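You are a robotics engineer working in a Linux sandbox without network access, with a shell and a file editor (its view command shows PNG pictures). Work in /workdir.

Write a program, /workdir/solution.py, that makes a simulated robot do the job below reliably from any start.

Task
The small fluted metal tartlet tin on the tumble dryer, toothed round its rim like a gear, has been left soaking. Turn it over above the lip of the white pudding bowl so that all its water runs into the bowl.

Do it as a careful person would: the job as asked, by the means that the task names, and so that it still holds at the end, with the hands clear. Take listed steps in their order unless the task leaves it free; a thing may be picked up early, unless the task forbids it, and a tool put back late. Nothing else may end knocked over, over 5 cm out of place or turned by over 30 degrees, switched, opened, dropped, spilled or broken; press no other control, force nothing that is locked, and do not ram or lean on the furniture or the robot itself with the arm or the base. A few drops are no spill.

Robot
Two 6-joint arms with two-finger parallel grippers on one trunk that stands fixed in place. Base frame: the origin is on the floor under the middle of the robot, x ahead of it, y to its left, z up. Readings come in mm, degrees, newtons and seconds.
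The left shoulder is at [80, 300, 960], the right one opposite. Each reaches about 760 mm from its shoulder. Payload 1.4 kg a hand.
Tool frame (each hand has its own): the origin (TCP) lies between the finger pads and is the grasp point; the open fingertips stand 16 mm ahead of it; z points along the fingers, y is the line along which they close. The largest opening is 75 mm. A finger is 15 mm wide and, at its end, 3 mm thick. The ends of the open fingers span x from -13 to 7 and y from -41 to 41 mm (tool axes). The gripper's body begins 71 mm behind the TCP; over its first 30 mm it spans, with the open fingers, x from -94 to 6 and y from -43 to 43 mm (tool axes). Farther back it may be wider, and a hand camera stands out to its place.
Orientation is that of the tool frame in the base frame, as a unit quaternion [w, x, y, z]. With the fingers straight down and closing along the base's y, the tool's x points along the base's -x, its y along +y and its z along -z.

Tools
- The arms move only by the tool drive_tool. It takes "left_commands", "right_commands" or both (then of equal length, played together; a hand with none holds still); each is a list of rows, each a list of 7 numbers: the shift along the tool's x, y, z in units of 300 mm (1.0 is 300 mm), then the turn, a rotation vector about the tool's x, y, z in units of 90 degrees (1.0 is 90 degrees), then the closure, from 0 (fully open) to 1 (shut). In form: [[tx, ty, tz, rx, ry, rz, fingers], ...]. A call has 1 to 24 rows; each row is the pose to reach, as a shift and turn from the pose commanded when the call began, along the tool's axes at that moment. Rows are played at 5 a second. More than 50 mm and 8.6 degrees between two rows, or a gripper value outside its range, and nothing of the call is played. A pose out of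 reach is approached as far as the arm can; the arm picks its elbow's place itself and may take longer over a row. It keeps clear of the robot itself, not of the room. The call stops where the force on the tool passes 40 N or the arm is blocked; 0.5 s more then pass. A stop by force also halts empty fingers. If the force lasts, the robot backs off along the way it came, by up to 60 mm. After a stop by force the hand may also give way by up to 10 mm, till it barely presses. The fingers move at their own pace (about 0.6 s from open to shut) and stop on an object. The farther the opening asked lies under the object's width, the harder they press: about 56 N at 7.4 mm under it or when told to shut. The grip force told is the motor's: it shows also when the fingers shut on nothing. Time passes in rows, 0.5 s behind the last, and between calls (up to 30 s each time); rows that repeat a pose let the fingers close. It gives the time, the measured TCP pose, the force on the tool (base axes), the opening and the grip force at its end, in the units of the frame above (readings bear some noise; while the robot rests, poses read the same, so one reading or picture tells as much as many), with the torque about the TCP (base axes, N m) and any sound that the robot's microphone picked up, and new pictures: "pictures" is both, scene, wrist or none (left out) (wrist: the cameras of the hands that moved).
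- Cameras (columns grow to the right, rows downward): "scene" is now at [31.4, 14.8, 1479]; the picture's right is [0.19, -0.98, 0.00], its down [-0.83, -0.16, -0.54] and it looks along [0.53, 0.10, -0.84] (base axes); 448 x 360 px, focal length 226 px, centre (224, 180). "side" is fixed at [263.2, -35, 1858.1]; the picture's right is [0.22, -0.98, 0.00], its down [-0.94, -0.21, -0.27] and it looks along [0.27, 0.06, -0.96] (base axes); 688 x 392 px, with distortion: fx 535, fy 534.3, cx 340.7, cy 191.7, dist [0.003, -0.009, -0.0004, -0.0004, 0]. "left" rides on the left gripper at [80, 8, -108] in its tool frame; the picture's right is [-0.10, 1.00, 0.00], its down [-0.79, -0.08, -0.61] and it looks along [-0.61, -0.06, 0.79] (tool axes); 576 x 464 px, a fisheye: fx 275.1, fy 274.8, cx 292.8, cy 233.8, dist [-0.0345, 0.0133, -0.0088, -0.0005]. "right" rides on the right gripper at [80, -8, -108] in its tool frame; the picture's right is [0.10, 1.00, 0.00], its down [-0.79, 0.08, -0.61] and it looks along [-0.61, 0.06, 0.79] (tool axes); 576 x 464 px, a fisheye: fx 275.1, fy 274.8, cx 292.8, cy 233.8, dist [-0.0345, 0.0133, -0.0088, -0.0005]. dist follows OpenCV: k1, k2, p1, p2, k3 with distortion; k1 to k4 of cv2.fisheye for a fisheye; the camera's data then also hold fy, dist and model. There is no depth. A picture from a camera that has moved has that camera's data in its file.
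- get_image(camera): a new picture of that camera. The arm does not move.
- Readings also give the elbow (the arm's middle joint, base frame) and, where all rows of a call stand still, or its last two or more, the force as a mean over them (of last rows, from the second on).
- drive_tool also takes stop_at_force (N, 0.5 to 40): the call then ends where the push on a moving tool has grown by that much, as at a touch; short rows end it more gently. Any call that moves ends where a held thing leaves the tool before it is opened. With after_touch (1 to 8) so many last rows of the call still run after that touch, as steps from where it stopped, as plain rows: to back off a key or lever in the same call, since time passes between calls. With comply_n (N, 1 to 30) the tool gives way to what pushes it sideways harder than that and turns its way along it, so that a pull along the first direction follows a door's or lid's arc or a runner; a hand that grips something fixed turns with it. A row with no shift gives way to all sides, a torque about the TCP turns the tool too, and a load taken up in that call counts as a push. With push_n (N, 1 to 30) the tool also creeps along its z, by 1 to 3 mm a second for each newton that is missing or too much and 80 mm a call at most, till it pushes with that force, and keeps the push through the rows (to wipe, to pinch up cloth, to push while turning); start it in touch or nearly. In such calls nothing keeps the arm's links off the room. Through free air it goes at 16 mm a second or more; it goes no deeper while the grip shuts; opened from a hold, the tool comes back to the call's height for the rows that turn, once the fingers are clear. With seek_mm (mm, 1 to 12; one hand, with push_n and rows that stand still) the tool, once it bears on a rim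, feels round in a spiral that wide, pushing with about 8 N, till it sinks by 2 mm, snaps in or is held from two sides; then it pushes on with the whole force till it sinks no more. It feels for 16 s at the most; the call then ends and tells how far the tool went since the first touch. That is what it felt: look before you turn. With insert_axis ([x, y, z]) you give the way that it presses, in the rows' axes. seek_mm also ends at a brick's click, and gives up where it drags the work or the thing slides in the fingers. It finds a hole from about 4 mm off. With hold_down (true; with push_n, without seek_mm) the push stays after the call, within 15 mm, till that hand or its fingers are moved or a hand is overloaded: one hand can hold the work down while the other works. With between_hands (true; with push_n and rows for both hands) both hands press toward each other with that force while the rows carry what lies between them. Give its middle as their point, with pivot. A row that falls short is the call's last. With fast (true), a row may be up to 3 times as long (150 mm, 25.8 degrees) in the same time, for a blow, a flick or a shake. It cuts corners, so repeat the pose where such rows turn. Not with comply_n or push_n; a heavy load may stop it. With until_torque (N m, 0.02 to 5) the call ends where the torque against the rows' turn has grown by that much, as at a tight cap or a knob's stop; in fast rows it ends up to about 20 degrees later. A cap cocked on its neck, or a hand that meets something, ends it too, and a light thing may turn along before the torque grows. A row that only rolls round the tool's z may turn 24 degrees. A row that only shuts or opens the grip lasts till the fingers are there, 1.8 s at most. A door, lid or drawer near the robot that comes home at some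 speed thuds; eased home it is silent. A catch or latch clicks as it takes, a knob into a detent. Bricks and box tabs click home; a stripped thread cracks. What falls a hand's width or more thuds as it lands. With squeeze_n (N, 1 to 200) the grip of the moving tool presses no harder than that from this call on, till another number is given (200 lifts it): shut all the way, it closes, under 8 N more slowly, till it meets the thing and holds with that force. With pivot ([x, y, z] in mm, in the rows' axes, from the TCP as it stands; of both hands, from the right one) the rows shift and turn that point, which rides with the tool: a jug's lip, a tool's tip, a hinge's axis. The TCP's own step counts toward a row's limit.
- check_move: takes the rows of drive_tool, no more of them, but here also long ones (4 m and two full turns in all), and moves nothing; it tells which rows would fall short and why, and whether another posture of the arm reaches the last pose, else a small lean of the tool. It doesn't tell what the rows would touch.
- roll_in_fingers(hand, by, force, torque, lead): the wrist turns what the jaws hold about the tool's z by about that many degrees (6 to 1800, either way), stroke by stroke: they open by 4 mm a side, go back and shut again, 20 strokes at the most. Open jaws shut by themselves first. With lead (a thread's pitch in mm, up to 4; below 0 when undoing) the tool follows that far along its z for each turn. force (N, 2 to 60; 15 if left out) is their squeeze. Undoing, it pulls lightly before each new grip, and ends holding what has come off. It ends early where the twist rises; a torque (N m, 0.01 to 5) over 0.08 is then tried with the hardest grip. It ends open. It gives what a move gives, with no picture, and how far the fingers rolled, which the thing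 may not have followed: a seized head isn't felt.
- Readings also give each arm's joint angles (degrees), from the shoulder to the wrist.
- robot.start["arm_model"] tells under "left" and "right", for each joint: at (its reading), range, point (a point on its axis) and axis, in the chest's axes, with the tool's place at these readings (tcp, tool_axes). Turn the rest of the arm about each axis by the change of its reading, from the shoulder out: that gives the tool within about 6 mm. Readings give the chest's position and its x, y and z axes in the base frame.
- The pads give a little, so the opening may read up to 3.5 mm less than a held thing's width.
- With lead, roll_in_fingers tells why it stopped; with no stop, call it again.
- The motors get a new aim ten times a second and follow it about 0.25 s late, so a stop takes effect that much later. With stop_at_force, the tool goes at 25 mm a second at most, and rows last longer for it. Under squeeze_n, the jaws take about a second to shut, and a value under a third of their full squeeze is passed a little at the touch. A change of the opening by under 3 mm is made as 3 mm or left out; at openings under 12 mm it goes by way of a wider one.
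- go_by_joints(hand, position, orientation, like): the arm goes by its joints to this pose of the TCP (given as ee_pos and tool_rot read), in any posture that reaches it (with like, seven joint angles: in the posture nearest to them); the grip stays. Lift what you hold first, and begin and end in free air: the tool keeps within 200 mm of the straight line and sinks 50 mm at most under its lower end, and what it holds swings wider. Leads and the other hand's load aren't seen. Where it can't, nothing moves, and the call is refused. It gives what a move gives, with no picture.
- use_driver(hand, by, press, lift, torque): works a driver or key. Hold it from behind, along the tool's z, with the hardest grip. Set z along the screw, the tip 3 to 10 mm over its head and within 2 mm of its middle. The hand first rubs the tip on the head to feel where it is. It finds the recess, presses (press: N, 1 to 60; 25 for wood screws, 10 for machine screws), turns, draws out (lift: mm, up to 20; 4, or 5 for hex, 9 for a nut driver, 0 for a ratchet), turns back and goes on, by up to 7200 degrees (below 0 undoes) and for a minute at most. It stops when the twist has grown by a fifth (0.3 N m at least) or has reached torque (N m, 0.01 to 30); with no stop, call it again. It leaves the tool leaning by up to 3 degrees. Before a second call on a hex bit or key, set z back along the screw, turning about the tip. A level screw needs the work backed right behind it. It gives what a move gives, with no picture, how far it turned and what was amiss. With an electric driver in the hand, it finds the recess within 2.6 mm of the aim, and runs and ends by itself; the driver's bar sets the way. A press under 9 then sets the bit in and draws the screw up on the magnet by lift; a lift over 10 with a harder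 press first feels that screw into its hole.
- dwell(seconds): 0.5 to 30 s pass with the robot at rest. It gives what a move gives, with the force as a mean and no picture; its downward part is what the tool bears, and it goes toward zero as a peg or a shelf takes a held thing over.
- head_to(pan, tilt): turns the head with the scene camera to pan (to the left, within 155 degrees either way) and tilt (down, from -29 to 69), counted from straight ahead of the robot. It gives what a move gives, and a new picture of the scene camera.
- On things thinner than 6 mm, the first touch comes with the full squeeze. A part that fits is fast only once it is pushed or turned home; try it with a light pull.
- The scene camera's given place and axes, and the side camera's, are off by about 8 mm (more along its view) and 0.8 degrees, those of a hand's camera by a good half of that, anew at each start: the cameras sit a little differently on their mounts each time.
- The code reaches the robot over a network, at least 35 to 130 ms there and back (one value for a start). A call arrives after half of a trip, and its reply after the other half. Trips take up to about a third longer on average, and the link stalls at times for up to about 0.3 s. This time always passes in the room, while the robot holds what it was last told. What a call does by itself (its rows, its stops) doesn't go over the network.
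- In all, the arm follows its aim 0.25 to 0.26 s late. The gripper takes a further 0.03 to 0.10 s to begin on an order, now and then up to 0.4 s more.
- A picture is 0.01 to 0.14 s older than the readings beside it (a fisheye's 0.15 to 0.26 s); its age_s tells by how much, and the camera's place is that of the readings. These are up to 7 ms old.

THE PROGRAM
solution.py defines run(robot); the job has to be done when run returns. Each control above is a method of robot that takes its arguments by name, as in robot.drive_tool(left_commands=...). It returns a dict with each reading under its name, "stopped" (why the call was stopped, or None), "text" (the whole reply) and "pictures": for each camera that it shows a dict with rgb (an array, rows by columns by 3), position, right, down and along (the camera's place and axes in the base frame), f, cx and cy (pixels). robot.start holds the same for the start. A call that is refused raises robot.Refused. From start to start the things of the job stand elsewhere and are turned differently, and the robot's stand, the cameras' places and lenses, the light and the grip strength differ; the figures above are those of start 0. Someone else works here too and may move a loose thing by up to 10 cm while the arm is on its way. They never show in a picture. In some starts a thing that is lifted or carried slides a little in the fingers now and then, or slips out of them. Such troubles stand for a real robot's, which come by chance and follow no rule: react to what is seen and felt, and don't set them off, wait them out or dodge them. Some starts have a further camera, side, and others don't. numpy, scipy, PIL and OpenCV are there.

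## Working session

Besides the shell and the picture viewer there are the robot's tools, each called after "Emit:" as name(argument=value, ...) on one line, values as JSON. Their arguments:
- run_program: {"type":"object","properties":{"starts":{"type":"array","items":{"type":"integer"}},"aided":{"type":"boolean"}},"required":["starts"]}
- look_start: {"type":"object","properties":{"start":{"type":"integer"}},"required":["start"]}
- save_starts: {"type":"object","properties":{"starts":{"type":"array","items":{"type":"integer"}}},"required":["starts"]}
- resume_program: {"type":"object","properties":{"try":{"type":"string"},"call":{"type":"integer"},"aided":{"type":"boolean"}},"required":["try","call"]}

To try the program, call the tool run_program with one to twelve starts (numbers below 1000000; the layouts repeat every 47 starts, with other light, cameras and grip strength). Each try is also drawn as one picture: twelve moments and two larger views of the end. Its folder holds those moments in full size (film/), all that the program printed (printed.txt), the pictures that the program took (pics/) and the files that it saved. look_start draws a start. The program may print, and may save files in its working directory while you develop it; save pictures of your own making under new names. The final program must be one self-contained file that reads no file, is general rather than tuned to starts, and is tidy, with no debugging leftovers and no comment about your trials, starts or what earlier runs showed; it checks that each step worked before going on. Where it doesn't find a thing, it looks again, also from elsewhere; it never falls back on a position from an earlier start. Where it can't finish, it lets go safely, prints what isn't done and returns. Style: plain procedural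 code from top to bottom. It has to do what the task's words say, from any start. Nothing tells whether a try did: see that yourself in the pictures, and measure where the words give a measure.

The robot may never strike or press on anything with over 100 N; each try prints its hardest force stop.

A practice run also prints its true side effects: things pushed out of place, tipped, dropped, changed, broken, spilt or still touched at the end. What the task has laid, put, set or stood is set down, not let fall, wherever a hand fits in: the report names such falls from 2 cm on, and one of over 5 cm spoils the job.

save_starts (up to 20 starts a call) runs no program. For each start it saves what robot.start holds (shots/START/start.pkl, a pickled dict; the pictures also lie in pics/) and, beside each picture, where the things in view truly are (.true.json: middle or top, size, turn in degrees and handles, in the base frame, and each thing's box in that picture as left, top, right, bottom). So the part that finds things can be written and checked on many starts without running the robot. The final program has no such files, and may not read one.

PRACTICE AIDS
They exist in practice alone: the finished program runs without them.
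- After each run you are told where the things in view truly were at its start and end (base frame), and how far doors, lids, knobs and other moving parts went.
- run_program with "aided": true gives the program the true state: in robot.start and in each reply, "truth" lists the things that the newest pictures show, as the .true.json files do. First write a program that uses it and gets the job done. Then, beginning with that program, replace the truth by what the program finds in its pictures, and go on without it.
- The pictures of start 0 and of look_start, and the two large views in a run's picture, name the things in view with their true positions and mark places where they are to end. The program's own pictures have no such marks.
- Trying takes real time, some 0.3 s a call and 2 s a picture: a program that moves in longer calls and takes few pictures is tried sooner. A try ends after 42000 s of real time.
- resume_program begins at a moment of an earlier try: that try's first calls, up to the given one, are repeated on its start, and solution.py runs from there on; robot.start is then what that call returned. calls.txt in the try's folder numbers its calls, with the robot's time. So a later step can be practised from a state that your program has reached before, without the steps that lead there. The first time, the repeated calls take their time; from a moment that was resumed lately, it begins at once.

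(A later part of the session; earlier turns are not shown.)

```bash
cd /workdir; cat > tab.py <<'E'
import pickle, json, glob, os
for i in range(60):
    s=pickle.load(open(f'shots/{i}/start.pkl','rb'))
    T={}
    for f in glob.glob(f'shots/{i}/pics/*.true.json'):
        for t in json.load(open(f))['things']: T[t['name']]=t
    tin=T.get('tartlet tin'); b=T.get('pudding bowl')
    print(i, 'side' in s['pictures'], s['head pan, tilt'], 'L',s['left_ee_pos'],'R',s['right_ee_pos'], s['chest position'])
    print('   tin',tin and (tin['centre'],tin['size'],tin['yaw'],tin['foot_top_z']),'bowl',b and (b['centre'],b['size']))
    print('   ',[(n,t['centre'],t.get('size')) for n,t in T.items() if n not in('tartlet tin','pudding bowl') and 'moves' not in t])
E
python3 tab.py
```

```text
0 True [10.8, 57.2] L [396.8, 300.8, 884.6] R [396.8, -299.0, 883.9] [0.1, -0.1, 959.8]
   tin ([557.0, 162.0, 863.0], [66.0, 57.0, 25.0], 11.0, [850.0, 875.0]) bowl ([554.0, 2.0, 880.0], [148.0, 148.0, 59.0])
    [('sock', [669.0, 398.0, 855.0], None), ('egg cup', [720.0, 150.0, 877.0], [46.0, 40.0, 54.0])]
1 True [-7.2, 49.2] L [397.8, 301.0, 885.6] R [397.8, -298.3, 884.4] [-0.1, 0.2, 960.1]
   tin ([391.0, 120.0, 863.0], [66.0, 57.0, 25.0], 174.0, [850.0, 875.0]) bowl ([539.0, -125.0, 880.0], [148.0, 148.0, 59.0])
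    [('egg cup', [582.0, 150.0, 877.0], [46.0, 40.0, 54.0]), ('sock', [619.0, 448.0, 855.0], None)]
2 True [-2.7, 46.3] L [393.9, 300.6, 889.7] R [397.9, -298.4, 884.2] [0.1, 0.1, 959.9]
   tin ([699.0, 111.0, 863.0], [66.0, 57.0, 25.0], -90.0, [850.0, 875.0]) bowl ([628.0, -83.0, 880.0], [148.0, 148.0, 59.0])
    [('sock', [669.0, 398.0, 855.0], None)]
3 True [-10.3, 46.7] L [393.9, 300.5, 892.0] R [397.0, -301.8, 884.4] [-0.0, -0.1, 959.8]
   tin ([501.0, 51.0, 863.0], [66.0, 57.0, 25.0], -84.0, [850.0, 875.0]) bowl ([634.0, -288.0, 880.0], [148.0, 148.0, 59.0])
    [('sock', [619.0, 668.0, 855.0], None), ('egg cup', [742.0, 100.0, 877.0], [46.0, 40.0, 54.0])]
4 True [-17.5, 42.6] L [399.0, 298.9, 885.4] R [397.0, -301.1, 884.7] [-0.1, -0.1, 960.1]
   tin ([529.0, 101.0, 863.0], [66.0, 57.0, 25.0], 104.0, [850.0, 875.0]) bowl ([595.0, -151.0, 880.0], [148.0, 148.0, 59.0])
    [('sock', [669.0, 398.0, 855.0], None), ('egg cup', [720.0, 49.0, 877.0], [46.0, 40.0, 54.0])]
5 True [12.7, 51.2] L [398.3, 302.4, 885.0] R [395.6, -299.5, 884.3] [-0.1, -0.0, 959.9]
   tin ([559.0, 59.0, 863.0], [66.0, 57.0, 25.0], 8.0, [850.0, 875.0]) bowl ([773.0, -77.0, 880.0], [148.0, 148.0, 59.0])
    [('sock', [719.0, 498.0, 855.0], None), ('egg cup', [823.0, 200.0, 877.0], [46.0, 40.0, 54.0])]
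6 True [-6.8, 56.9] L [396.5, 297.8, 884.6] R [396.4, -302.8, 884.5] [-0.0, -0.1, 960.0]
   tin ([391.0, -83.0, 863.0], [66.0, 57.0, 25.0], -33.0, [850.0, 875.0]) bowl ([578.0, -240.0, 880.0], [148.0, 148.0, 59.0])
    [('sock', [619.0, 448.0, 855.0], None), ('egg cup', [670.0, 7.0, 877.0], [46.0, 40.0, 54.0])]
7 True [-3.2, 58.4] L [398.1, 301.9, 885.6] R [396.9, -302.7, 884.4] [0.0, 0.1, 959.9]
   tin ([504.0, 84.0, 863.0], [66.0, 57.0, 25.0], 178.0, [850.0, 875.0]) bowl ([506.0, -116.0, 880.0], [148.0, 148.0, 59.0])
    [('sock', [669.0, 448.0, 855.0], None), ('egg cup', [815.0, 150.0, 877.0], [46.0, 40.0, 54.0])]
8 True [3.7, 48.5] L [396.5, 300.5, 885.2] R [397.4, -297.9, 884.4] [0.0, 0.0, 960.1]
   tin ([489.0, 124.0, 863.0], [66.0, 57.0, 25.0], -69.0, [850.0, 875.0]) bowl ([608.0, -205.0, 880.0], [148.0, 148.0, 59.0])
    [('sock', [669.0, 398.0, 855.0], None), ('egg cup', [720.0, 196.0, 877.0], [46.0, 40.0, 54.0])]
9 True [17.5, 34.4] L [393.3, 300.7, 889.2] R [397.5, -300.6, 884.7] [-0.2, -0.0, 960.0]
   tin ([715.0, 84.0, 863.0], [66.0, 57.0, 25.0], 160.0, [850.0, 875.0]) bowl ([784.0, -85.0, 880.0], [148.0, 148.0, 59.0])
    [('sock', [619.0, 448.0, 855.0], None)]
10 True [-1.7, 53.9] L [393.6, 300.0, 891.5] R [395.9, -297.2, 884.1] [-0.1, 0.0, 960.0]
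   tin ([632.0, 83.0, 863.0], [66.0, 57.0, 25.0], -32.0, [850.0, 875.0]) bowl ([733.0, -151.0, 880.0], [148.0, 148.0, 59.0])
    [('sock', [569.0, 718.0, 855.0], None), ('egg cup', [812.0, 150.0, 877.0], [46.0, 40.0, 54.0])]
11 True [-7.4, 52.3] L [397.4, 298.7, 884.7] R [308.8, -298.4, 885.1] [0.3, -0.1, 959.9]
   tin ([440.0, 33.0, 863.0], [66.0, 57.0, 25.0], -137.0, [850.0, 875.0]) bowl ([477.0, -213.0, 880.0], [148.0, 148.0, 59.0])
    [('sock', [619.0, 668.0, 855.0], None), ('egg cup', [731.0, 100.0, 877.0], [46.0, 40.0, 54.0])]
12 True [-35.4, 60.7] L [399.0, 300.7, 885.9] R [306.5, -301.7, 884.4] [-0.1, 0.0, 960.0]
   tin ([449.0, -66.0, 863.0], [66.0, 57.0, 25.0], 72.0, [850.0, 875.0]) bowl ([462.0, -247.0, 880.0], [148.0, 148.0, 59.0])
    [('sock', [619.0, 448.0, 855.0], None), ('egg cup', [670.0, 4.0, 877.0], [46.0, 40.0, 54.0])]
13 True [-8.8, 41.2] L [398.3, 303.0, 885.6] R [397.6, -299.7, 884.3] [-0.0, -0.1, 960.0]
   tin ([525.0, 76.0, 863.0], [66.0, 57.0, 25.0], 65.0, [850.0, 875.0]) bowl ([703.0, -21.0, 880.0], [148.0, 148.0, 59.0])
    [('sock', [669.0, 448.0, 855.0], None), ('egg cup', [792.0, 150.0, 877.0], [46.0, 40.0, 54.0])]
14 True [-2.8, 52.5] L [395.1, 299.1, 888.3] R [396.9, -300.9, 884.5] [-0.1, 0.1, 960.1]
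   tin ([608.0, 48.0, 863.0], [66.0, 57.0, 25.0], 20.0, [850.0, 875.0]) bowl ([600.0, -255.0, 880.0], [148.0, 148.0, 59.0])
    [('sock', [669.0, 398.0, 855.0], None), ('egg cup', [720.0, 139.0, 877.0], [46.0, 40.0, 54.0])]
15 True [-7.1, 49.4] L [398.1, 300.9, 885.9] R [397.1, -300.2, 885.3] [0.0, -0.0, 959.9]
   tin ([634.0, 141.0, 863.0], [66.0, 57.0, 25.0], 104.0, [850.0, 875.0]) bowl ([731.0, -83.0, 880.0], [148.0, 148.0, 59.0])
    [('sock', [619.0, 498.0, 855.0], None), ('egg cup', [747.0, 200.0, 877.0], [46.0, 40.0, 54.0])]
16 True [-11.9, 55.0] L [398.0, 297.3, 886.0] R [397.2, -302.4, 884.4] [0.2, -0.1, 960.0]
   tin ([581.0, 148.0, 863.0], [66.0, 57.0, 25.0], 121.0, [850.0, 875.0]) bowl ([469.0, -126.0, 880.0], [148.0, 148.0, 59.0])
    [('sock', [619.0, 448.0, 855.0], None), ('egg cup', [670.0, 243.0, 877.0], [46.0, 40.0, 54.0])]
17 True [-11.4, 48.7] L [398.2, 300.7, 885.8] R [397.7, -302.5, 884.6] [-0.1, -0.2, 959.9]
   tin ([578.0, 134.0, 863.0], [66.0, 57.0, 25.0], -110.0, [850.0, 875.0]) bowl ([585.0, -16.0, 880.0], [148.0, 148.0, 59.0])
    [('sock', [619.0, 448.0, 855.0], None), ('egg cup', [817.0, 150.0, 877.0], [46.0, 40.0, 54.0])]
18 True [-0.2, 38.6] L [397.1, 299.9, 885.7] R [397.8, -299.2, 884.4] [0.1, -0.0, 959.9]
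   tin ([518.0, 52.0, 863.0], [66.0, 57.0, 25.0], -80.0, [850.0, 875.0]) bowl ([636.0, -146.0, 880.0], [148.0, 148.0, 59.0])
    [('sock', [619.0, 448.0, 855.0], None)]
19 True [-22.4, 55.1] L [397.9, 301.6, 885.8] R [396.6, -300.4, 884.2] [-0.1, 0.2, 960.0]
   tin ([465.0, -4.0, 863.0], [66.0, 57.0, 25.0], -93.0, [850.0, 875.0]) bowl ([613.0, -96.0, 880.0], [148.0, 148.0, 59.0])
    [('sock', [669.0, 498.0, 855.0], None), ('egg cup', [720.0, 57.0, 877.0], [46.0, 40.0, 54.0])]
20 True [-10.0, 56.7] L [398.6, 299.6, 884.7] R [399.1, -297.4, 884.4] [-0.1, 0.1, 960.1]
   tin ([443.0, 184.0, 863.0], [66.0, 57.0, 25.0], 44.0, [850.0, 875.0]) bowl ([560.0, -268.0, 880.0], [148.0, 148.0, 59.0])
    [('sock', [669.0, 398.0, 855.0], None), ('egg cup', [673.0, 100.0, 877.0], [46.0, 40.0, 54.0])]
21 True [-0.8, 47.8] L [398.2, 302.5, 885.0] R [399.3, -301.0, 884.7] [-0.1, 0.1, 960.0]
   tin ([626.0, 222.0, 863.0], [66.0, 57.0, 25.0], 92.0, [850.0, 875.0]) bowl ([497.0, -30.0, 880.0], [148.0, 148.0, 59.0])
    [('sock', [669.0, 448.0, 855.0], None), ('egg cup', [720.0, 254.0, 877.0], [46.0, 40.0, 54.0])]
22 True [-16.3, 49.4] L [397.2, 298.8, 885.0] R [396.8, -300.4, 884.3] [-0.1, 0.1, 959.9]
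   tin ([538.0, 78.0, 863.0], [66.0, 57.0, 25.0], 56.0, [850.0, 875.0]) bowl ([656.0, -70.0, 880.0], [148.0, 148.0, 59.0])
    [('sock', [719.0, 448.0, 855.0], None), ('egg cup', [770.0, 249.0, 877.0], [46.0, 40.0, 54.0])]
23 True [8.1, 44.1] L [398.1, 300.1, 886.4] R [399.0, -300.4, 885.6] [-0.1, -0.0, 960.0]
   tin ([679.0, 115.0, 863.0], [66.0, 57.0, 25.0], -67.0, [850.0, 875.0]) bowl ([630.0, -110.0, 880.0], [148.0, 148.0, 59.0])
    [('sock', [719.0, 398.0, 855.0], None)]
24 True [3.6, 48.6] L [398.5, 300.3, 885.3] R [397.2, -302.9, 884.2] [0.2, 0.1, 960.0]
   tin ([503.0, 157.0, 863.0], [66.0, 57.0, 25.0], -75.0, [850.0, 875.0]) bowl ([629.0, 56.0, 880.0], [148.0, 148.0, 59.0])
    [('sock', [669.0, 448.0, 855.0], None), ('egg cup', [720.0, 236.0, 877.0], [46.0, 40.0, 54.0])]
25 True [-0.5, 37.8] L [398.1, 299.8, 884.8] R [398.0, -297.0, 884.2] [-0.1, 0.1, 960.0]
   tin ([642.0, 158.0, 863.0], [66.0, 57.0, 25.0], -111.0, [850.0, 875.0]) bowl ([675.0, -246.0, 880.0], [148.0, 148.0, 59.0])
    [('sock', [669.0, 398.0, 855.0], None)]
26 True [-6.6, 50.6] L [397.2, 298.0, 884.8] R [397.4, -299.5, 884.2] [0.0, 0.2, 960.2]
   tin ([520.0, 137.0, 863.0], [66.0, 57.0, 25.0], -78.0, [850.0, 875.0]) bowl ([607.0, -19.0, 880.0], [148.0, 148.0, 59.0])
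    [('egg cup', [680.0, 150.0, 877.0], [46.0, 40.0, 54.0]), ('sock', [719.0, 448.0, 855.0], None)]
27 True [6.3, 41.3] L [396.7, 299.5, 885.4] R [396.3, -298.4, 884.3] [-0.0, -0.0, 959.9]
   tin ([516.0, 219.0, 863.0], [66.0, 57.0, 25.0], -161.0, [850.0, 875.0]) bowl ([542.0, -140.0, 880.0], [148.0, 148.0, 59.0])
    [('sock', [669.0, 448.0, 855.0], None), ('egg cup', [720.0, 217.0, 877.0], [46.0, 40.0, 54.0])]
28 True [-9.0, 46.4] L [395.9, 301.0, 887.6] R [394.5, -300.7, 885.6] [-0.1, -0.2, 960.0]
   tin ([628.0, 171.0, 863.0], [66.0, 57.0, 25.0], 47.0, [850.0, 875.0]) bowl ([608.0, -1.0, 880.0], [148.0, 148.0, 59.0])
    [('sock', [669.0, 398.0, 855.0], None), ('egg cup', [720.0, 172.0, 877.0], [46.0, 40.0, 54.0])]
29 True [-28.9, 38.8] L [396.3, 302.7, 885.5] R [395.9, -300.5, 884.2] [0.0, -0.0, 960.1]
   tin ([539.0, -77.0, 863.0], [66.0, 57.0, 25.0], 24.0, [850.0, 875.0]) bowl ([658.0, -219.0, 880.0], [148.0, 148.0, 59.0])
    [('sock', [669.0, 498.0, 855.0], None), ('egg cup', [720.0, 55.0, 877.0], [46.0, 40.0, 54.0])]
30 True [-10.9, 54.1] L [398.3, 299.9, 885.3] R [397.5, -302.8, 884.3] [0.1, -0.1, 960.0]
   tin ([476.0, 83.0, 863.0], [66.0, 57.0, 25.0], 179.0, [850.0, 875.0]) bowl ([425.0, -95.0, 880.0], [148.0, 148.0, 59.0])
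    [('egg cup', [586.0, 200.0, 877.0], [46.0, 40.0, 54.0]), ('sock', [619.0, 498.0, 855.0], None)]
31 True [-0.8, 44.0] L [397.2, 300.0, 885.1] R [393.8, -297.6, 884.1] [-0.1, 0.1, 959.9]
   tin ([669.0, 179.0, 863.0], [66.0, 57.0, 25.0], 25.0, [850.0, 875.0]) bowl ([563.0, -143.0, 880.0], [148.0, 148.0, 59.0])
    [('sock', [719.0, 498.0, 855.0], None), ('egg cup', [807.0, 200.0, 877.0], [46.0, 40.0, 54.0])]
32 True [-3.5, 51.7] L [397.0, 298.7, 885.0] R [398.2, -298.3, 884.2] [-0.1, -0.0, 960.1]
   tin ([506.0, 169.0, 863.0], [66.0, 57.0, 25.0], -65.0, [850.0, 875.0]) bowl ([614.0, -123.0, 880.0], [148.0, 148.0, 59.0])
    [('egg cup', [673.0, 150.0, 877.0], [46.0, 40.0, 54.0]), ('sock', [719.0, 448.0, 855.0], None)]
33 True [-7.2, 41.8] L [395.7, 298.0, 887.7] R [399.0, -299.7, 885.6] [-0.0, -0.1, 960.0]
   tin ([544.0, 83.0, 863.0], [66.0, 57.0, 25.0], -119.0, [850.0, 875.0]) bowl ([699.0, -125.0, 880.0], [148.0, 148.0, 59.0])
    [('sock', [719.0, 448.0, 855.0], None), ('egg cup', [770.0, 215.0, 877.0], [46.0, 40.0, 54.0])]
34 True [6.9, 37.6] L [396.6, 300.7, 884.6] R [397.6, -302.3, 884.4] [0.1, 0.1, 960.1]
   tin ([640.0, -37.0, 863.0], [66.0, 57.0, 25.0], 154.0, [850.0, 875.0]) bowl ([766.0, -232.0, 880.0], [148.0, 148.0, 59.0])
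    [('sock', [719.0, 398.0, 855.0], None)]
35 True [11.7, 43.6] L [398.9, 297.7, 886.3] R [397.4, -303.0, 884.6] [-0.1, -0.2, 960.1]
   tin ([651.0, 211.0, 863.0], [66.0, 57.0, 25.0], 127.0, [850.0, 875.0]) bowl ([711.0, -2.0, 880.0], [148.0, 148.0, 59.0])
    [('sock', [719.0, 448.0, 855.0], None), ('egg cup', [770.0, 241.0, 877.0], [46.0, 40.0, 54.0])]
36 True [2.2, 38.9] L [395.8, 302.6, 892.6] R [400.8, -300.7, 889.2] [-0.1, -0.0, 960.0]
   tin ([644.0, 139.0, 863.0], [66.0, 57.0, 25.0], -16.0, [850.0, 875.0]) bowl ([575.0, -122.0, 880.0], [148.0, 148.0, 59.0])
    [('sock', [669.0, 448.0, 855.0], None), ('egg cup', [720.0, 223.0, 877.0], [46.0, 40.0, 54.0])]
37 True [-12.1, 43.8] L [397.3, 299.7, 885.1] R [307.2, -301.0, 884.6] [0.1, 0.1, 959.9]
   tin ([461.0, -85.0, 863.0], [66.0, 57.0, 25.0], 69.0, [850.0, 875.0]) bowl ([447.0, -259.0, 880.0], [148.0, 148.0, 59.0])
    [('sock', [619.0, 668.0, 855.0], None), ('egg cup', [670.0, -19.0, 877.0], [46.0, 40.0, 54.0])]
38 True [-15.9, 53.0] L [399.4, 296.7, 893.0] R [396.8, -299.9, 884.3] [0.0, -0.1, 959.9]
   tin ([441.0, 21.0, 863.0], [66.0, 57.0, 25.0], -52.0, [850.0, 875.0]) bowl ([739.0, -128.0, 880.0], [148.0, 148.0, 59.0])
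    [('sock', [669.0, 448.0, 855.0], None), ('egg cup', [762.0, 150.0, 877.0], [46.0, 40.0, 54.0])]
39 True [-2.6, 55.3] L [397.6, 299.9, 885.9] R [397.5, -301.7, 884.2] [0.0, 0.0, 960.0]
   tin ([573.0, 121.0, 863.0], [66.0, 57.0, 25.0], 64.0, [850.0, 875.0]) bowl ([557.0, -124.0, 880.0], [148.0, 148.0, 59.0])
    [('sock', [619.0, 448.0, 855.0], None), ('egg cup', [670.0, 212.0, 877.0], [46.0, 40.0, 54.0])]
40 True [1.3, 41.8] L [396.8, 297.2, 886.5] R [397.6, -300.4, 885.5] [-0.0, -0.2, 960.0]
   tin ([523.0, 147.0, 863.0], [66.0, 57.0, 25.0], -128.0, [850.0, 875.0]) bowl ([803.0, -117.0, 880.0], [148.0, 148.0, 59.0])
    [('sock', [669.0, 448.0, 855.0], None), ('egg cup', [820.0, 150.0, 877.0], [46.0, 40.0, 54.0])]
41 True [1.0, 56.7] L [397.2, 301.0, 886.2] R [397.7, -299.9, 885.4] [-0.1, 0.0, 959.9]
   tin ([454.0, 151.0, 863.0], [66.0, 57.0, 25.0], -176.0, [850.0, 875.0]) bowl ([571.0, -223.0, 880.0], [148.0, 148.0, 59.0])
    [('sock', [669.0, 448.0, 855.0], None), ('egg cup', [682.0, 150.0, 877.0], [46.0, 40.0, 54.0])]
42 True [4.3, 47.5] L [397.6, 301.8, 886.7] R [398.9, -300.4, 885.9] [-0.0, -0.1, 960.1]
   tin ([739.0, 178.0, 863.0], [66.0, 57.0, 25.0], 97.0, [850.0, 875.0]) bowl ([745.0, -288.0, 880.0], [148.0, 148.0, 59.0])
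    [('sock', [669.0, 398.0, 855.0], None)]
43 True [-9.1, 54.3] L [396.7, 299.8, 885.4] R [397.9, -297.4, 884.2] [-0.0, 0.0, 960.1]
   tin ([615.0, 116.0, 863.0], [66.0, 57.0, 25.0], -29.0, [850.0, 875.0]) bowl ([675.0, -242.0, 880.0], [148.0, 148.0, 59.0])
    [('sock', [669.0, 398.0, 855.0], None), ('egg cup', [720.0, 57.0, 877.0], [46.0, 40.0, 54.0])]
44 True [-25.4, 54.8] L [396.9, 299.6, 886.2] R [398.1, -301.2, 884.8] [-0.1, -0.1, 959.9]
   tin ([630.0, 20.0, 863.0], [66.0, 57.0, 25.0], -25.0, [850.0, 875.0]) bowl ([523.0, -196.0, 880.0], [148.0, 148.0, 59.0])
    [('sock', [669.0, 448.0, 855.0], None), ('egg cup', [720.0, 95.0, 877.0], [46.0, 40.0, 54.0])]
45 True [-29.2, 43.2] L [395.4, 299.3, 887.5] R [306.3, -302.5, 884.7] [-0.0, 0.0, 960.0]
   tin ([561.0, -72.0, 863.0], [66.0, 57.0, 25.0], -166.0, [850.0, 875.0]) bowl ([487.0, -239.0, 880.0], [148.0, 148.0, 59.0])
    [('sock', [669.0, 448.0, 855.0], None), ('egg cup', [720.0, 4.0, 877.0], [46.0, 40.0, 54.0])]
46 True [-12.7, 52.8] L [399.2, 301.3, 886.9] R [398.0, -300.5, 885.7] [0.0, -0.1, 960.1]
   tin ([412.0, 62.0, 863.0], [66.0, 57.0, 25.0], -31.0, [850.0, 875.0]) bowl ([485.0, -96.0, 880.0], [148.0, 148.0, 59.0])
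    [('sock', [619.0, 668.0, 855.0], None), ('egg cup', [624.0, 100.0, 877.0], [46.0, 40.0, 54.0])]
47 True [-15.5, 53.0] L [396.9, 300.7, 884.6] R [396.9, -299.9, 884.3] [0.0, -0.1, 959.8]
   tin ([557.0, 162.0, 863.0], [66.0, 57.0, 25.0], 11.0, [850.0, 875.0]) bowl ([554.0, 2.0, 880.0], [148.0, 148.0, 59.0])
    [('sock', [669.0, 398.0, 855.0], None), ('egg cup', [720.0, 150.0, 877.0], [46.0, 40.0, 54.0])]
48 True [-9.4, 62.1] L [397.6, 299.2, 885.3] R [397.9, -301.1, 884.6] [-0.1, -0.1, 960.1]
   tin ([391.0, 120.0, 863.0], [66.0, 57.0, 25.0], 174.0, [850.0, 875.0]) bowl ([539.0, -125.0, 880.0], [148.0, 148.0, 59.0])
    [('egg cup', [582.0, 150.0, 877.0], [46.0, 40.0, 54.0]), ('sock', [619.0, 448.0, 855.0], None)]
49 True [7.0, 45.1] L [394.3, 297.2, 889.5] R [397.6, -302.5, 884.3] [0.1, -0.0, 960.2]
   tin ([699.0, 111.0, 863.0], [66.0, 57.0, 25.0], -90.0, [850.0, 875.0]) bowl ([628.0, -83.0, 880.0], [148.0, 148.0, 59.0])
    [('sock', [669.0, 398.0, 855.0], None)]
50 True [-16.5, 38.5] L [393.8, 299.7, 888.6] R [397.3, -297.5, 884.6] [0.1, 0.0, 959.8]
   tin ([501.0, 51.0, 863.0], [66.0, 57.0, 25.0], -84.0, [850.0, 875.0]) bowl ([634.0, -288.0, 880.0], [148.0, 148.0, 59.0])
    [('sock', [619.0, 668.0, 855.0], None), ('egg cup', [742.0, 100.0, 877.0], [46.0, 40.0, 54.0])]
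51 True [2.3, 54.0] L [399.7, 301.2, 886.1] R [396.9, -299.0, 884.2] [-0.0, -0.1, 960.1]
   tin ([529.0, 101.0, 863.0], [66.0, 57.0, 25.0], 104.0, [850.0, 875.0]) bowl ([595.0, -151.0, 880.0], [148.0, 148.0, 59.0])
    [('sock', [669.0, 398.0, 855.0], None), ('egg cup', [720.0, 49.0, 877.0], [46.0, 40.0, 54.0])]
52 True [-6.9, 45.5] L [398.1, 302.9, 886.0] R [394.4, -300.0, 885.4] [0.2, -0.0, 960.0]
   tin ([559.0, 59.0, 863.0], [66.0, 57.0, 25.0], 8.0, [850.0, 875.0]) bowl ([773.0, -77.0, 880.0], [148.0, 148.0, 59.0])
    [('sock', [719.0, 498.0, 855.0], None), ('egg cup', [823.0, 200.0, 877.0], [46.0, 40.0, 54.0])]
53 True [-19.7, 59.1] L [396.4, 297.7, 884.4] R [396.5, -302.9, 884.2] [0.1, -0.0, 959.9]
   tin ([391.0, -83.0, 863.0], [66.0, 57.0, 25.0], -33.0, [850.0, 875.0]) bowl ([578.0, -240.0, 880.0], [148.0, 148.0, 59.0])
    [('sock', [619.0, 448.0, 855.0], None), ('egg cup', [670.0, 7.0, 877.0], [46.0, 40.0, 54.0])]
54 True [-13.1, 48.1] L [398.3, 300.8, 885.9] R [397.4, -301.1, 884.8] [-0.0, 0.0, 960.0]
   tin ([504.0, 84.0, 863.0], [66.0, 57.0, 25.0], 178.0, [850.0, 875.0]) bowl ([506.0, -116.0, 880.0], [148.0, 148.0, 59.0])
    [('sock', [669.0, 448.0, 855.0], None), ('egg cup', [815.0, 150.0, 877.0], [46.0, 40.0, 54.0])]
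55 True [-12.5, 51.8] L [397.4, 299.7, 886.0] R [397.2, -300.4, 884.4] [0.0, -0.0, 960.0]
   tin ([489.0, 124.0, 863.0], [66.0, 57.0, 25.0], -69.0, [850.0, 875.0]) bowl ([608.0, -205.0, 880.0], [148.0, 148.0, 59.0])
    [('sock', [669.0, 398.0, 855.0], None), ('egg cup', [720.0, 196.0, 877.0], [46.0, 40.0, 54.0])]
56 True [-5.9, 41.7] L [393.3, 300.9, 889.5] R [397.9, -300.2, 885.4] [-0.1, 0.0, 960.0]
   tin ([715.0, 84.0, 863.0], [66.0, 57.0, 25.0], 160.0, [850.0, 875.0]) bowl ([784.0, -85.0, 880.0], [148.0, 148.0, 59.0])
    [('sock', [619.0, 448.0, 855.0], None)]
57 True [-14.4, 36.4] L [393.1, 300.9, 891.8] R [395.9, -297.2, 884.2] [0.1, 0.0, 959.9]
   tin ([632.0, 83.0, 863.0], [66.0, 57.0, 25.0], -32.0, [850.0, 875.0]) bowl ([733.0, -151.0, 880.0], [148.0, 148.0, 59.0])
    [('sock', [569.0, 718.0, 855.0], None), ('egg cup', [812.0, 150.0, 877.0], [46.0, 40.0, 54.0])]
58 True [-16.1, 60.6] L [397.1, 299.6, 884.9] R [309.2, -300.3, 885.1] [0.1, -0.0, 959.9]
   tin ([440.0, 33.0, 863.0], [66.0, 57.0, 25.0], -137.0, [850.0, 875.0]) bowl ([477.0, -213.0, 880.0], [148.0, 148.0, 59.0])
    [('sock', [619.0, 668.0, 855.0], None), ('egg cup', [731.0, 100.0, 877.0], [46.0, 40.0, 54.0])]
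59 True [-27.6, 45.5] L [399.2, 299.6, 885.7] R [306.4, -298.5, 884.6] [-0.1, 0.0, 960.1]
   tin ([449.0, -66.0, 863.0], [66.0, 57.0, 25.0], 72.0, [850.0, 875.0]) bowl ([462.0, -247.0, 880.0], [148.0, 148.0, 59.0])
    [('sock', [619.0, 448.0, 855.0], None), ('egg cup', [670.0, 4.0, 877.0], [46.0, 40.0, 54.0])]
```

```bash
cd /workdir; mkdir -p v; cat > mont.py <<'E'
import pickle, json, sys, numpy as np, cv2
def mont(ims, cols):
    h=max(i.shape[0] for i in ims); w=max(i.shape[1] for i in ims)
    rows=(len(ims)+cols-1)//cols
    M=np.zeros((rows*h,cols*w,3),np.uint8)
    for k,i in enumerate(ims):
        M[(k//cols)*h:(k//cols)*h+i.shape[0],(k%cols)*w:(k%cols)*w+i.shape[1]]=i
    return M
if __name__=='__main__':
    S=[pickle.load(open(f'shots/{i}/start.pkl','rb')) for i in range(60)]
    cv2.imwrite('v/scenes.png',mont([S[i]['pictures']['scene']['rgb'][...,::-1] for i in range(1,13)],4))
    cv2.imwrite('v/sides.png',mont([S[i]['pictures']['side']['rgb'][...,::-1] for i in range(1,13)],3))
    cr=[]
    for i in range(24):
        T={t['name']:t for t in json.load(open(f'shots/{i}/pics/000_side.true.json'))['things']}
        if 'box' not in T.get('tartlet tin',{}): continue
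        b=T['tartlet tin']['box']; cx,cy=(b[0]+b[2])//2,(b[1]+b[3])//2
        im=S[i]['pictures']['side']['rgb'][max(cy-30,0):cy+30,max(cx-30,0):cx+30,::-1]
        cr.append(cv2.resize(im,None,fx=4,fy=4,interpolation=cv2.INTER_CUBIC))
    cv2.imwrite('v/tins.png',mont(cr,6))
E
python3 mont.py
```

```text
(no output)
```

View /workdir/v/scenes.png

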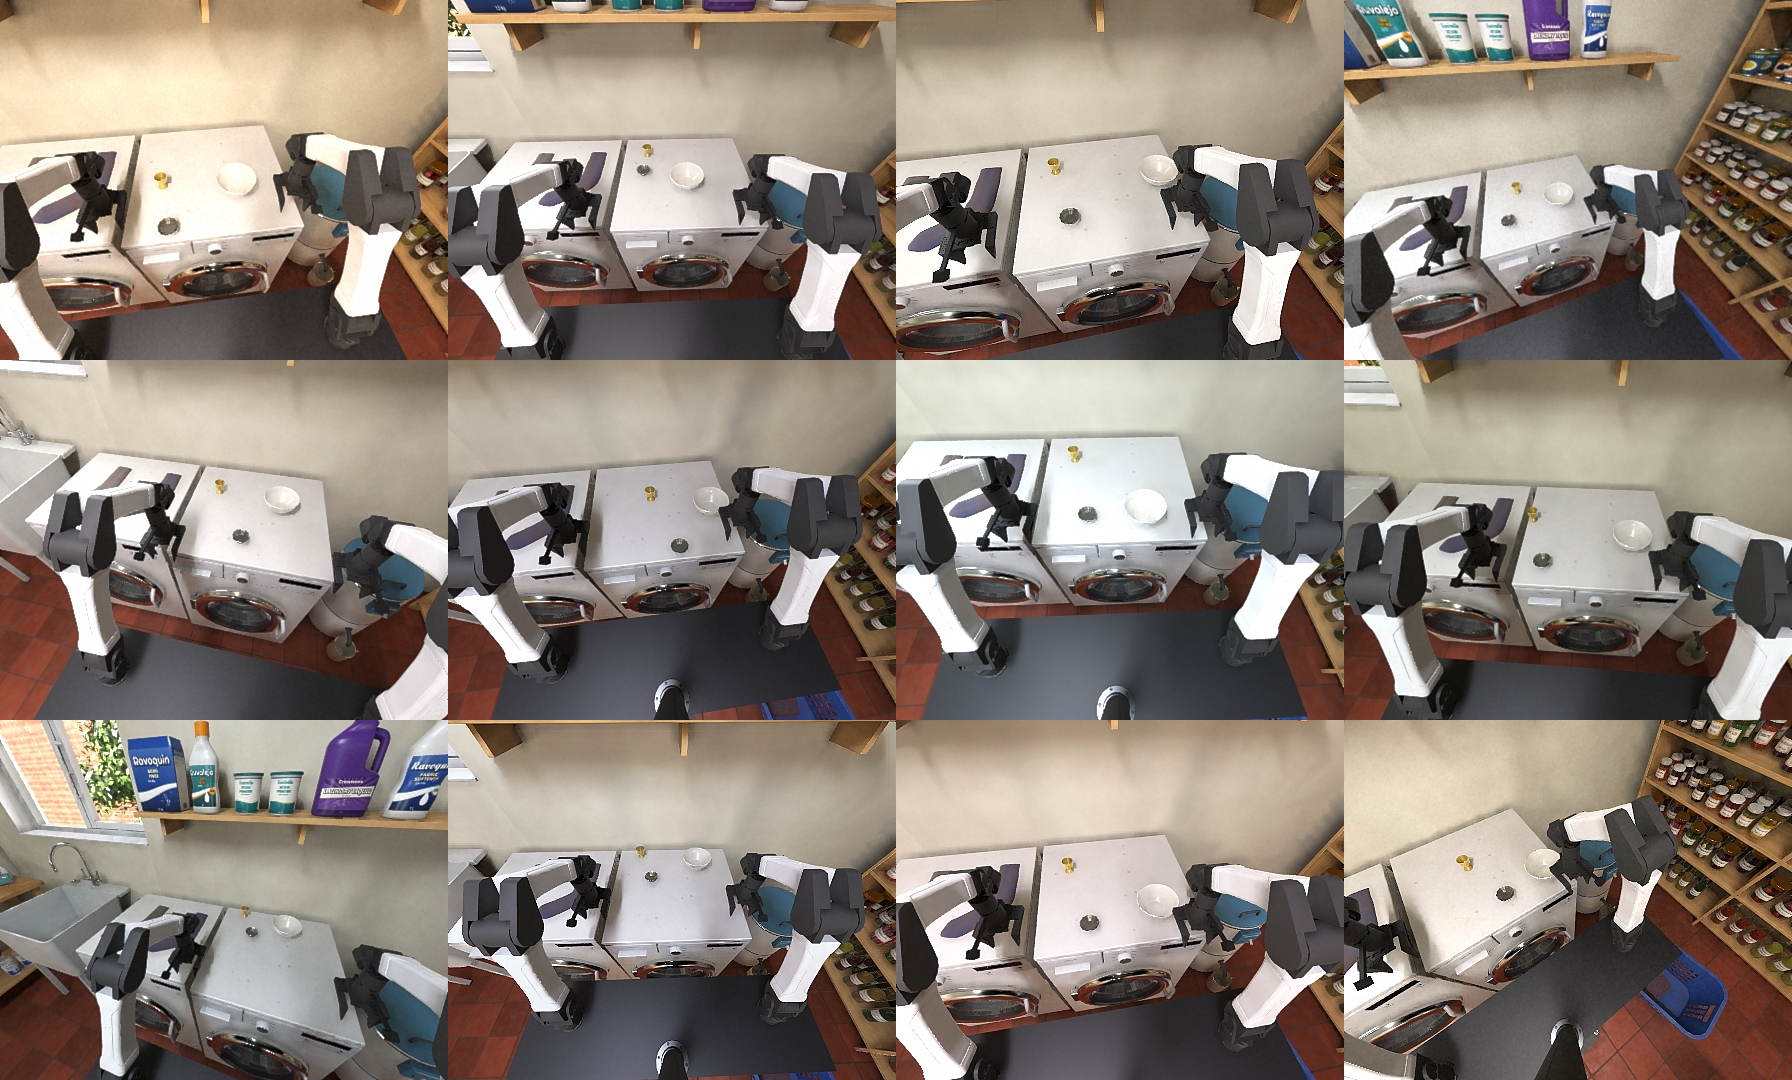

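View /workdir/v/tins.png

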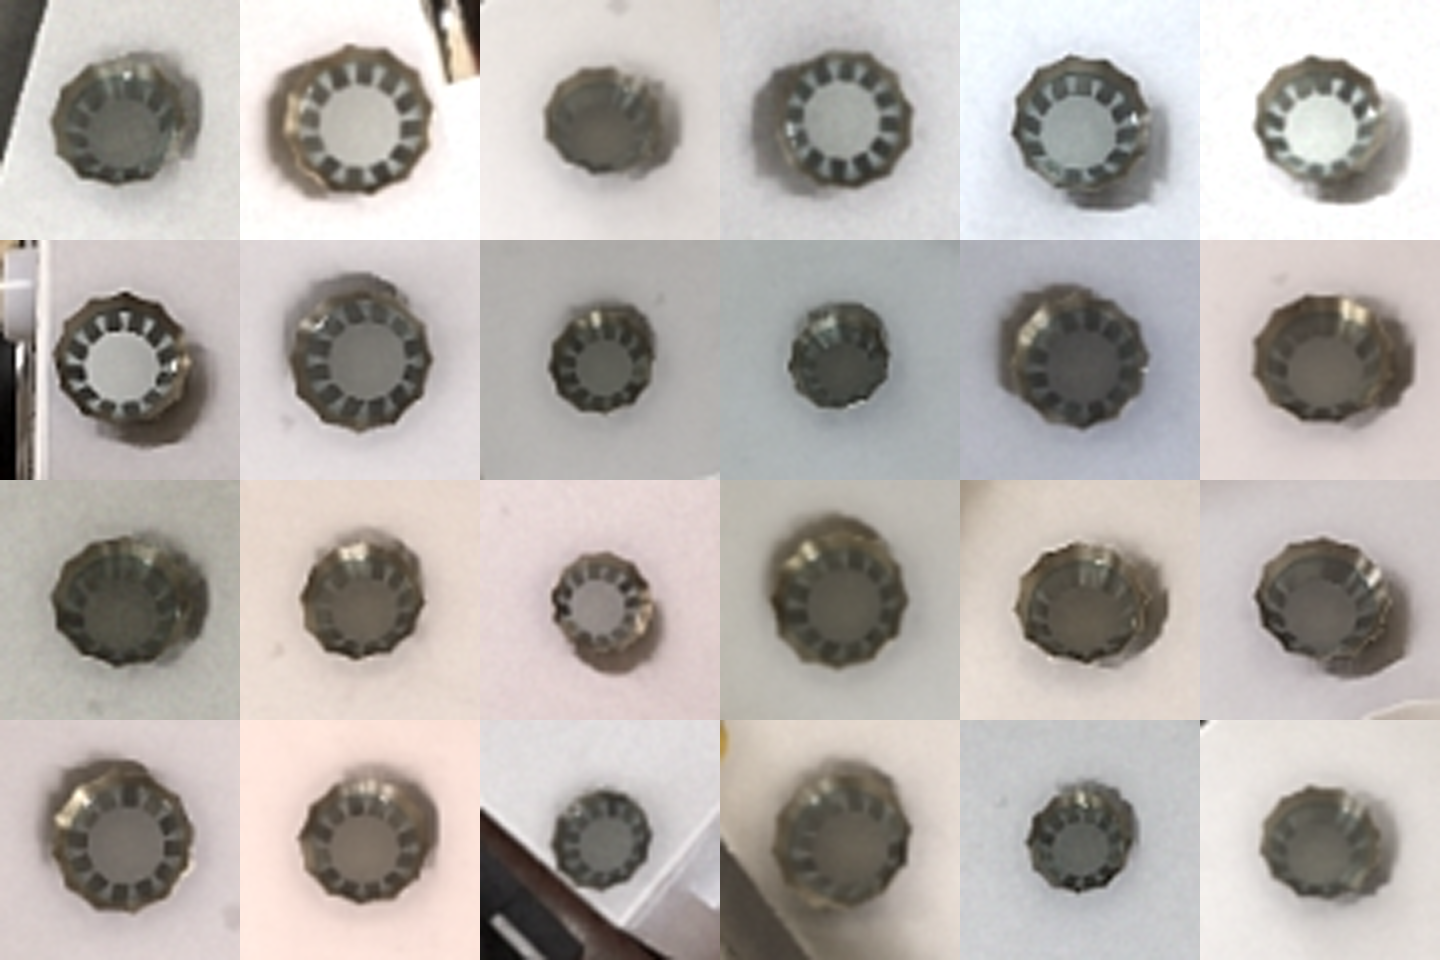

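```bash
cd /workdir
cat > kin.py <<'E'
import numpy as np, pickle
from scipy.spatial.transform import Rotation as Rot
def rv(v): return Rot.from_rotvec(v).as_matrix()
def fk_model(m,q,chest=np.array([0,0,960.])):
    R=np.eye(3); t=np.zeros(3)
    for i in range(7):
        a=np.array(m['axis'][i],float)
        if not a.any(): continue
        Ri=rv(a/np.linalg.norm(a)*np.radians(q[i]-m['at'][i])); p=np.array(m['point'][i])
        t=t+R@(p-Ri@p); R=R@Ri
    return R@np.array(m['tcp'])+t+chest, R@np.array(m['tool_axes']).T
if __name__=='__main__':
    np.set_printoptions(precision=3,suppress=True)
    for s in (0,11,36):
        S=pickle.load(open(f'shots/{s}/start.pkl','rb'))
        for h in ('left','right'):
            m=S['arm_model'][h]
            P=np.array(m['point']); 
            print(s,h,m['at'],m['range'][0],'L1',np.linalg.norm(P[3]-P[1]),'L2',np.linalg.norm(P[4]-P[3]))
            print('  upper ang',np.degrees(np.arctan2(P[3,2]-P[1,2],P[3,0]-P[1,0])),'fore',np.degrees(np.arctan2(P[4,2]-P[3,2],P[4,0]-P[3,0])))
            p,R=fk_model(m,[0,30,0,90,60,90,0]); print(p,R.ravel())
            A=np.array(m['tool_axes']); print('  j6,j7 pts in tool',A@(P[5]-m['tcp']),A@(P[6]-m['tcp']),A@(P[4]-m['tcp']))
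E
python3 kin.py
```

```text
0 left [0.06, 26.77, 0.0, 93.28, 59.96, 90.32, -0.24] [-148.0, 173.0] L1 263.991931694891 L2 252.2401435140727
  upper ang 63.2311191949522 fore -16.301091318531345
[410.094 300.04  877.726] [-1. -0. -0. -0.  1. -0.  0. -0. -1.]
  j6,j7 pts in tool [ -83.54     0.149 -166.332] [ -44.053   -0.05  -131.019] [ -44.01     0.351 -240.32 ]
0 right [0.01, 26.85, 0.0, 93.33, 59.93, 89.63, -0.3] [-148.0, 173.0] L1 263.9486503091084 L2 252.2567144795159
  upper ang 63.15342319871753 fore -16.39466747312741
[ 410.244 -300.004  877.768] [-1. -0.  0.  0.  1.  0. -0.  0. -1.]
  j6,j7 pts in tool [ -83.496   -0.272 -166.357] [ -43.961    0.013 -131.083] [ -43.963    0.522 -240.385]
11 left [0.43, 26.78, 0.0, 93.26, 59.88, 90.41, -0.22] [-148.0, 173.0] L1 264.0384441705412 L2 252.24648659594845
  upper ang 63.21174484892997 fore -16.301091318531345
[410.165 299.972 877.768] [-1.  0. -0.  0.  1.  0.  0.  0. -1.]
  j6,j7 pts in tool [ -83.514    0.148 -166.306] [ -43.969    0.043 -130.953] [ -44.003    0.529 -240.255]
11 right [0.24, 7.78, 0.0, 118.24, 53.13, 89.66, -0.35] [-148.0, 173.0] L1 264.0247905027102 L2 252.31450612281492
  upper ang 82.2289698211619 fore -22.265264498670927
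[ 410.251 -299.959  877.813] [-1. -0.  0. -0.  1.  0. -0.  0. -1.]
  j6,j7 pts in tool [ -83.475   -0.262 -166.279] [ -43.948   -0.065 -130.963] [ -43.976    0.497 -240.277]
36 left [-0.2, 26.27, 0.0, 92.16, 61.79, 90.31, -0.42] [-148.0, 173.0] L1 263.9938446252109 L2 252.2297563730338
  upper ang 63.71642675593656 fore -14.675346725200669
[410.136 300.004 877.757] [-1. -0. -0. -0.  1.  0.  0.  0. -1.]
  j6,j7 pts in tool [ -83.556    0.316 -166.333] [ -44.093   -0.024 -130.979] [ -44.068    0.368 -240.281]
36 right [-0.25, 26.74, 0.0, 92.12, 60.54, 89.66, -0.24] [-148.0, 173.0] L1 264.0366073104258 L2 252.21013064506351
  upper ang 63.26026710953343 fore -15.099705577392786
[ 410.242 -300.016  877.776] [-1. -0.  0.  0.  1. -0. -0.  0. -1.]
  j6,j7 pts in tool [ -83.464   -0.205 -166.324] [ -43.99   -0.02 -131.04] [ -43.949    0.425 -240.343]
```

```bash
cd /workdir; cat > lib0.py <<'E'
import numpy as np, cv2, pickle, time
from scipy.spatial.transform import Rotation as Rot
np.set_printoptions(precision=1, suppress=True, linewidth=160)
def rv(v): return Rot.from_rotvec(v).as_matrix()
def Rx(a): return rv([np.radians(a),0,0])
def Ry(a): return rv([0,np.radians(a),0])
def Rz(a): return rv([0,0,np.radians(a)])
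R0=np.diag([-1.,1,-1])
def q2R(q): return Rot.from_quat([q[1],q[2],q[3],q[0]]).as_matrix()
def R2q(R):
    q=Rot.from_matrix(R).as_quat(); return [float(q[3]),float(q[0]),float(q[1]),float(q[2])]
def ori(yaw,pitch,roll=0): return Rz(yaw)@Ry(pitch-90)@R0@Rz(roll)
SIDE={'left':1,'right':-1}
def ik(hand,p,R):
    s=SIDE[hand]
    W=p-R@np.array([44.,0,166.3])-np.array([60,300.*s,960])
    yaw=np.degrees(np.arctan2(W[1],W[0]))
    M=Rz(-yaw)@R@R0
    a,b,c=Rot.from_matrix(M).as_euler('YXZ',degrees=True)
    pit=np.radians(a+90)
    r=np.hypot(W[0],W[1])-20-74*np.cos(pit); z=W[2]+74*np.sin(pit)
    d=np.hypot(r,z)
    if d>516.2 or d<60: return None
    el=180-np.degrees(np.arccos((264**2+252.25**2-d*d)/(2*264*252.25)))
    up=np.degrees(np.arctan2(z,r)+np.arccos((264**2+d*d-252.25**2)/(2*264*d)))
    q2=90-up; q4=el+13.75
    q5=(a+180-q2-q4+180)%360-180
    return np.array([-s*yaw,q2,0,q4,q5,90+s*b,s*c])
LO=np.array([-148,-88,-1,2,-88,2,-118.]); HI=np.array([173,118,1,175,88,178,118.])
def margin(q):
    if q is None: return -99
    m=np.minimum(q-LO,HI-q); m[2]=99; m[3]=min(m[3],q[3]-13.75)
    return m.min()
class Arm:
    def __init__(s,robot,hand):
        s.robot=robot; s.hand=hand; s.last=robot.start
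        s.p,s.R=s.read(); s.g=0.
    def read(s,r=None):
        r=r or s.last
        return np.array(r[s.hand+'_ee_pos'],float),q2R(r[s.hand+'_tool_rot'])
    def rows(s,poses):
        out=[]
        for p,R,g in poses:
            out.append([float(x) for x in (*(s.R.T@(p-s.p)/300),*(Rot.from_matrix(s.R.T@R).as_rotvec()/(np.pi/2)),g)])
        return out
    def play(s,poses,**kw):
        pics=kw.pop('pictures','none')
        for i in range(0,len(poses),24):
            ch=poses[i:i+24]
            s.last=s.robot.drive_tool(**{s.hand+'_commands':s.rows(ch)},pictures=pics if i+24>=len(poses) else 'none',**kw)
            s.p,s.R,s.g=ch[-1]
            if s.last['stopped']:
                print('STOPPED',s.last['stopped']); s.p,s.R=s.read(); break
        return s.last
    def move(s,p,R=None,g=None,mm=30,deg=6,hold=0,**kw):
        R=s.R if R is None else R; g=s.g if g is None else g; p=np.array(p,float)
        w=Rot.from_matrix(s.R.T@R).as_rotvec()
        n=int(max(1,np.ceil(np.linalg.norm(p-s.p)/mm),np.ceil(np.degrees(np.linalg.norm(w))/deg)))
        poses=[(s.p+(p-s.p)*k/n,s.R@rv(w*k/n),g) for k in range(1,n+1)]
        return s.play(poses+[poses[-1]]*hold,**kw)
    def show(s,tag=''):
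        p,R=s.read(); r=s.last
        print(tag,'t',r['time'],'cmd',s.p,'err',p-s.p,'rot err',np.degrees(Rot.from_matrix(R@s.R.T).as_rotvec()),'F',r[s.hand+'_force'],'gap',r[s.hand+'_finger_gap'],r[s.hand+'_grasp_force'],'q',r[s.hand+'_joint angles'])
def thing(r,name):
    t=r.get('truth')
    if isinstance(t,dict): t=t.get('things',t)
    for x in t or []:
        if x['name']==name: return x
LOG=[]
def keep(tag,r):
    LOG.append((tag,r)); pickle.dump(LOG,open('log.pkl','wb'))
E
cat > e1.py <<'E'
def run(robot):
    print(robot.start['truth'])
    L=Arm(robot,'left'); Rr=Arm(robot,'right')
    keep('start',robot.start)
    tin=np.array(thing(robot.start,'tartlet tin')['centre'])
    print(ik('left',L.p,L.R), ik('right',Rr.p,Rr.R))
    L.move(L.p+[0,0,120]); L.show('up')
    yaw=np.degrees(np.arctan2(tin[1]-300,tin[0]-60))
    R=ori(yaw,60)
    r=L.move(tin+[0,0,130],R,pictures='both'); L.show('above'); keep('a130',r); print(r['text'])
    Rr.move(Rr.p+[0,0,120])
    # right hand looks at left hand from the side
    R2=ori(75,35)
    P2=np.array([450,-90,1010.])
    print(ik('right',P2,R2))
    r=Rr.move(P2,R2,pictures='both'); Rr.show('R'); keep('r1',r)
    for h in (90,60,35):
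        r=L.move(tin+[0,0,h],R,pictures='both',mm=15); L.show('h%d'%h); keep('h%d'%h,r)
        keep('r_h%d'%h,robot.get_image(camera='right'))
    print(r['truth'])
    r=L.move(tin+[0,0,130],R,g=1,hold=3,pictures='both'); L.show('closed'); keep('closed',r)
    r=robot.head_to(pan=20,tilt=45); keep('head',r); print(r['text'])
E
cat lib0.py e1.py > solution.py; python3 -c "
from lib0 import *
print(ik('left',np.array([396.8, 300.8, 884.6]),q2R([0.0, 0.003, 1.0, 0.003])))
print(ik('right',np.array([450,-90,1010.]),ori(75,35)))
import kin
S=pickle.load(open('shots/0/start.pkl','rb'))
for h in SIDE:
  q=[20,50,0,60,10,60,70]; p,R=kin.fk_model(S['arm_model'][h],q); print(ik(h,p,R))
"
```

```text
[ 0.1 26.7  0.  93.4 59.9 90.3 -0.3]
[ 15.9  13.2   0.   94.2  36.4  45.3 -43.8]
[20. 50.  0. 60. 10. 60. 70.]
[20. 50.  0. 60. 10. 60. 70.]
```

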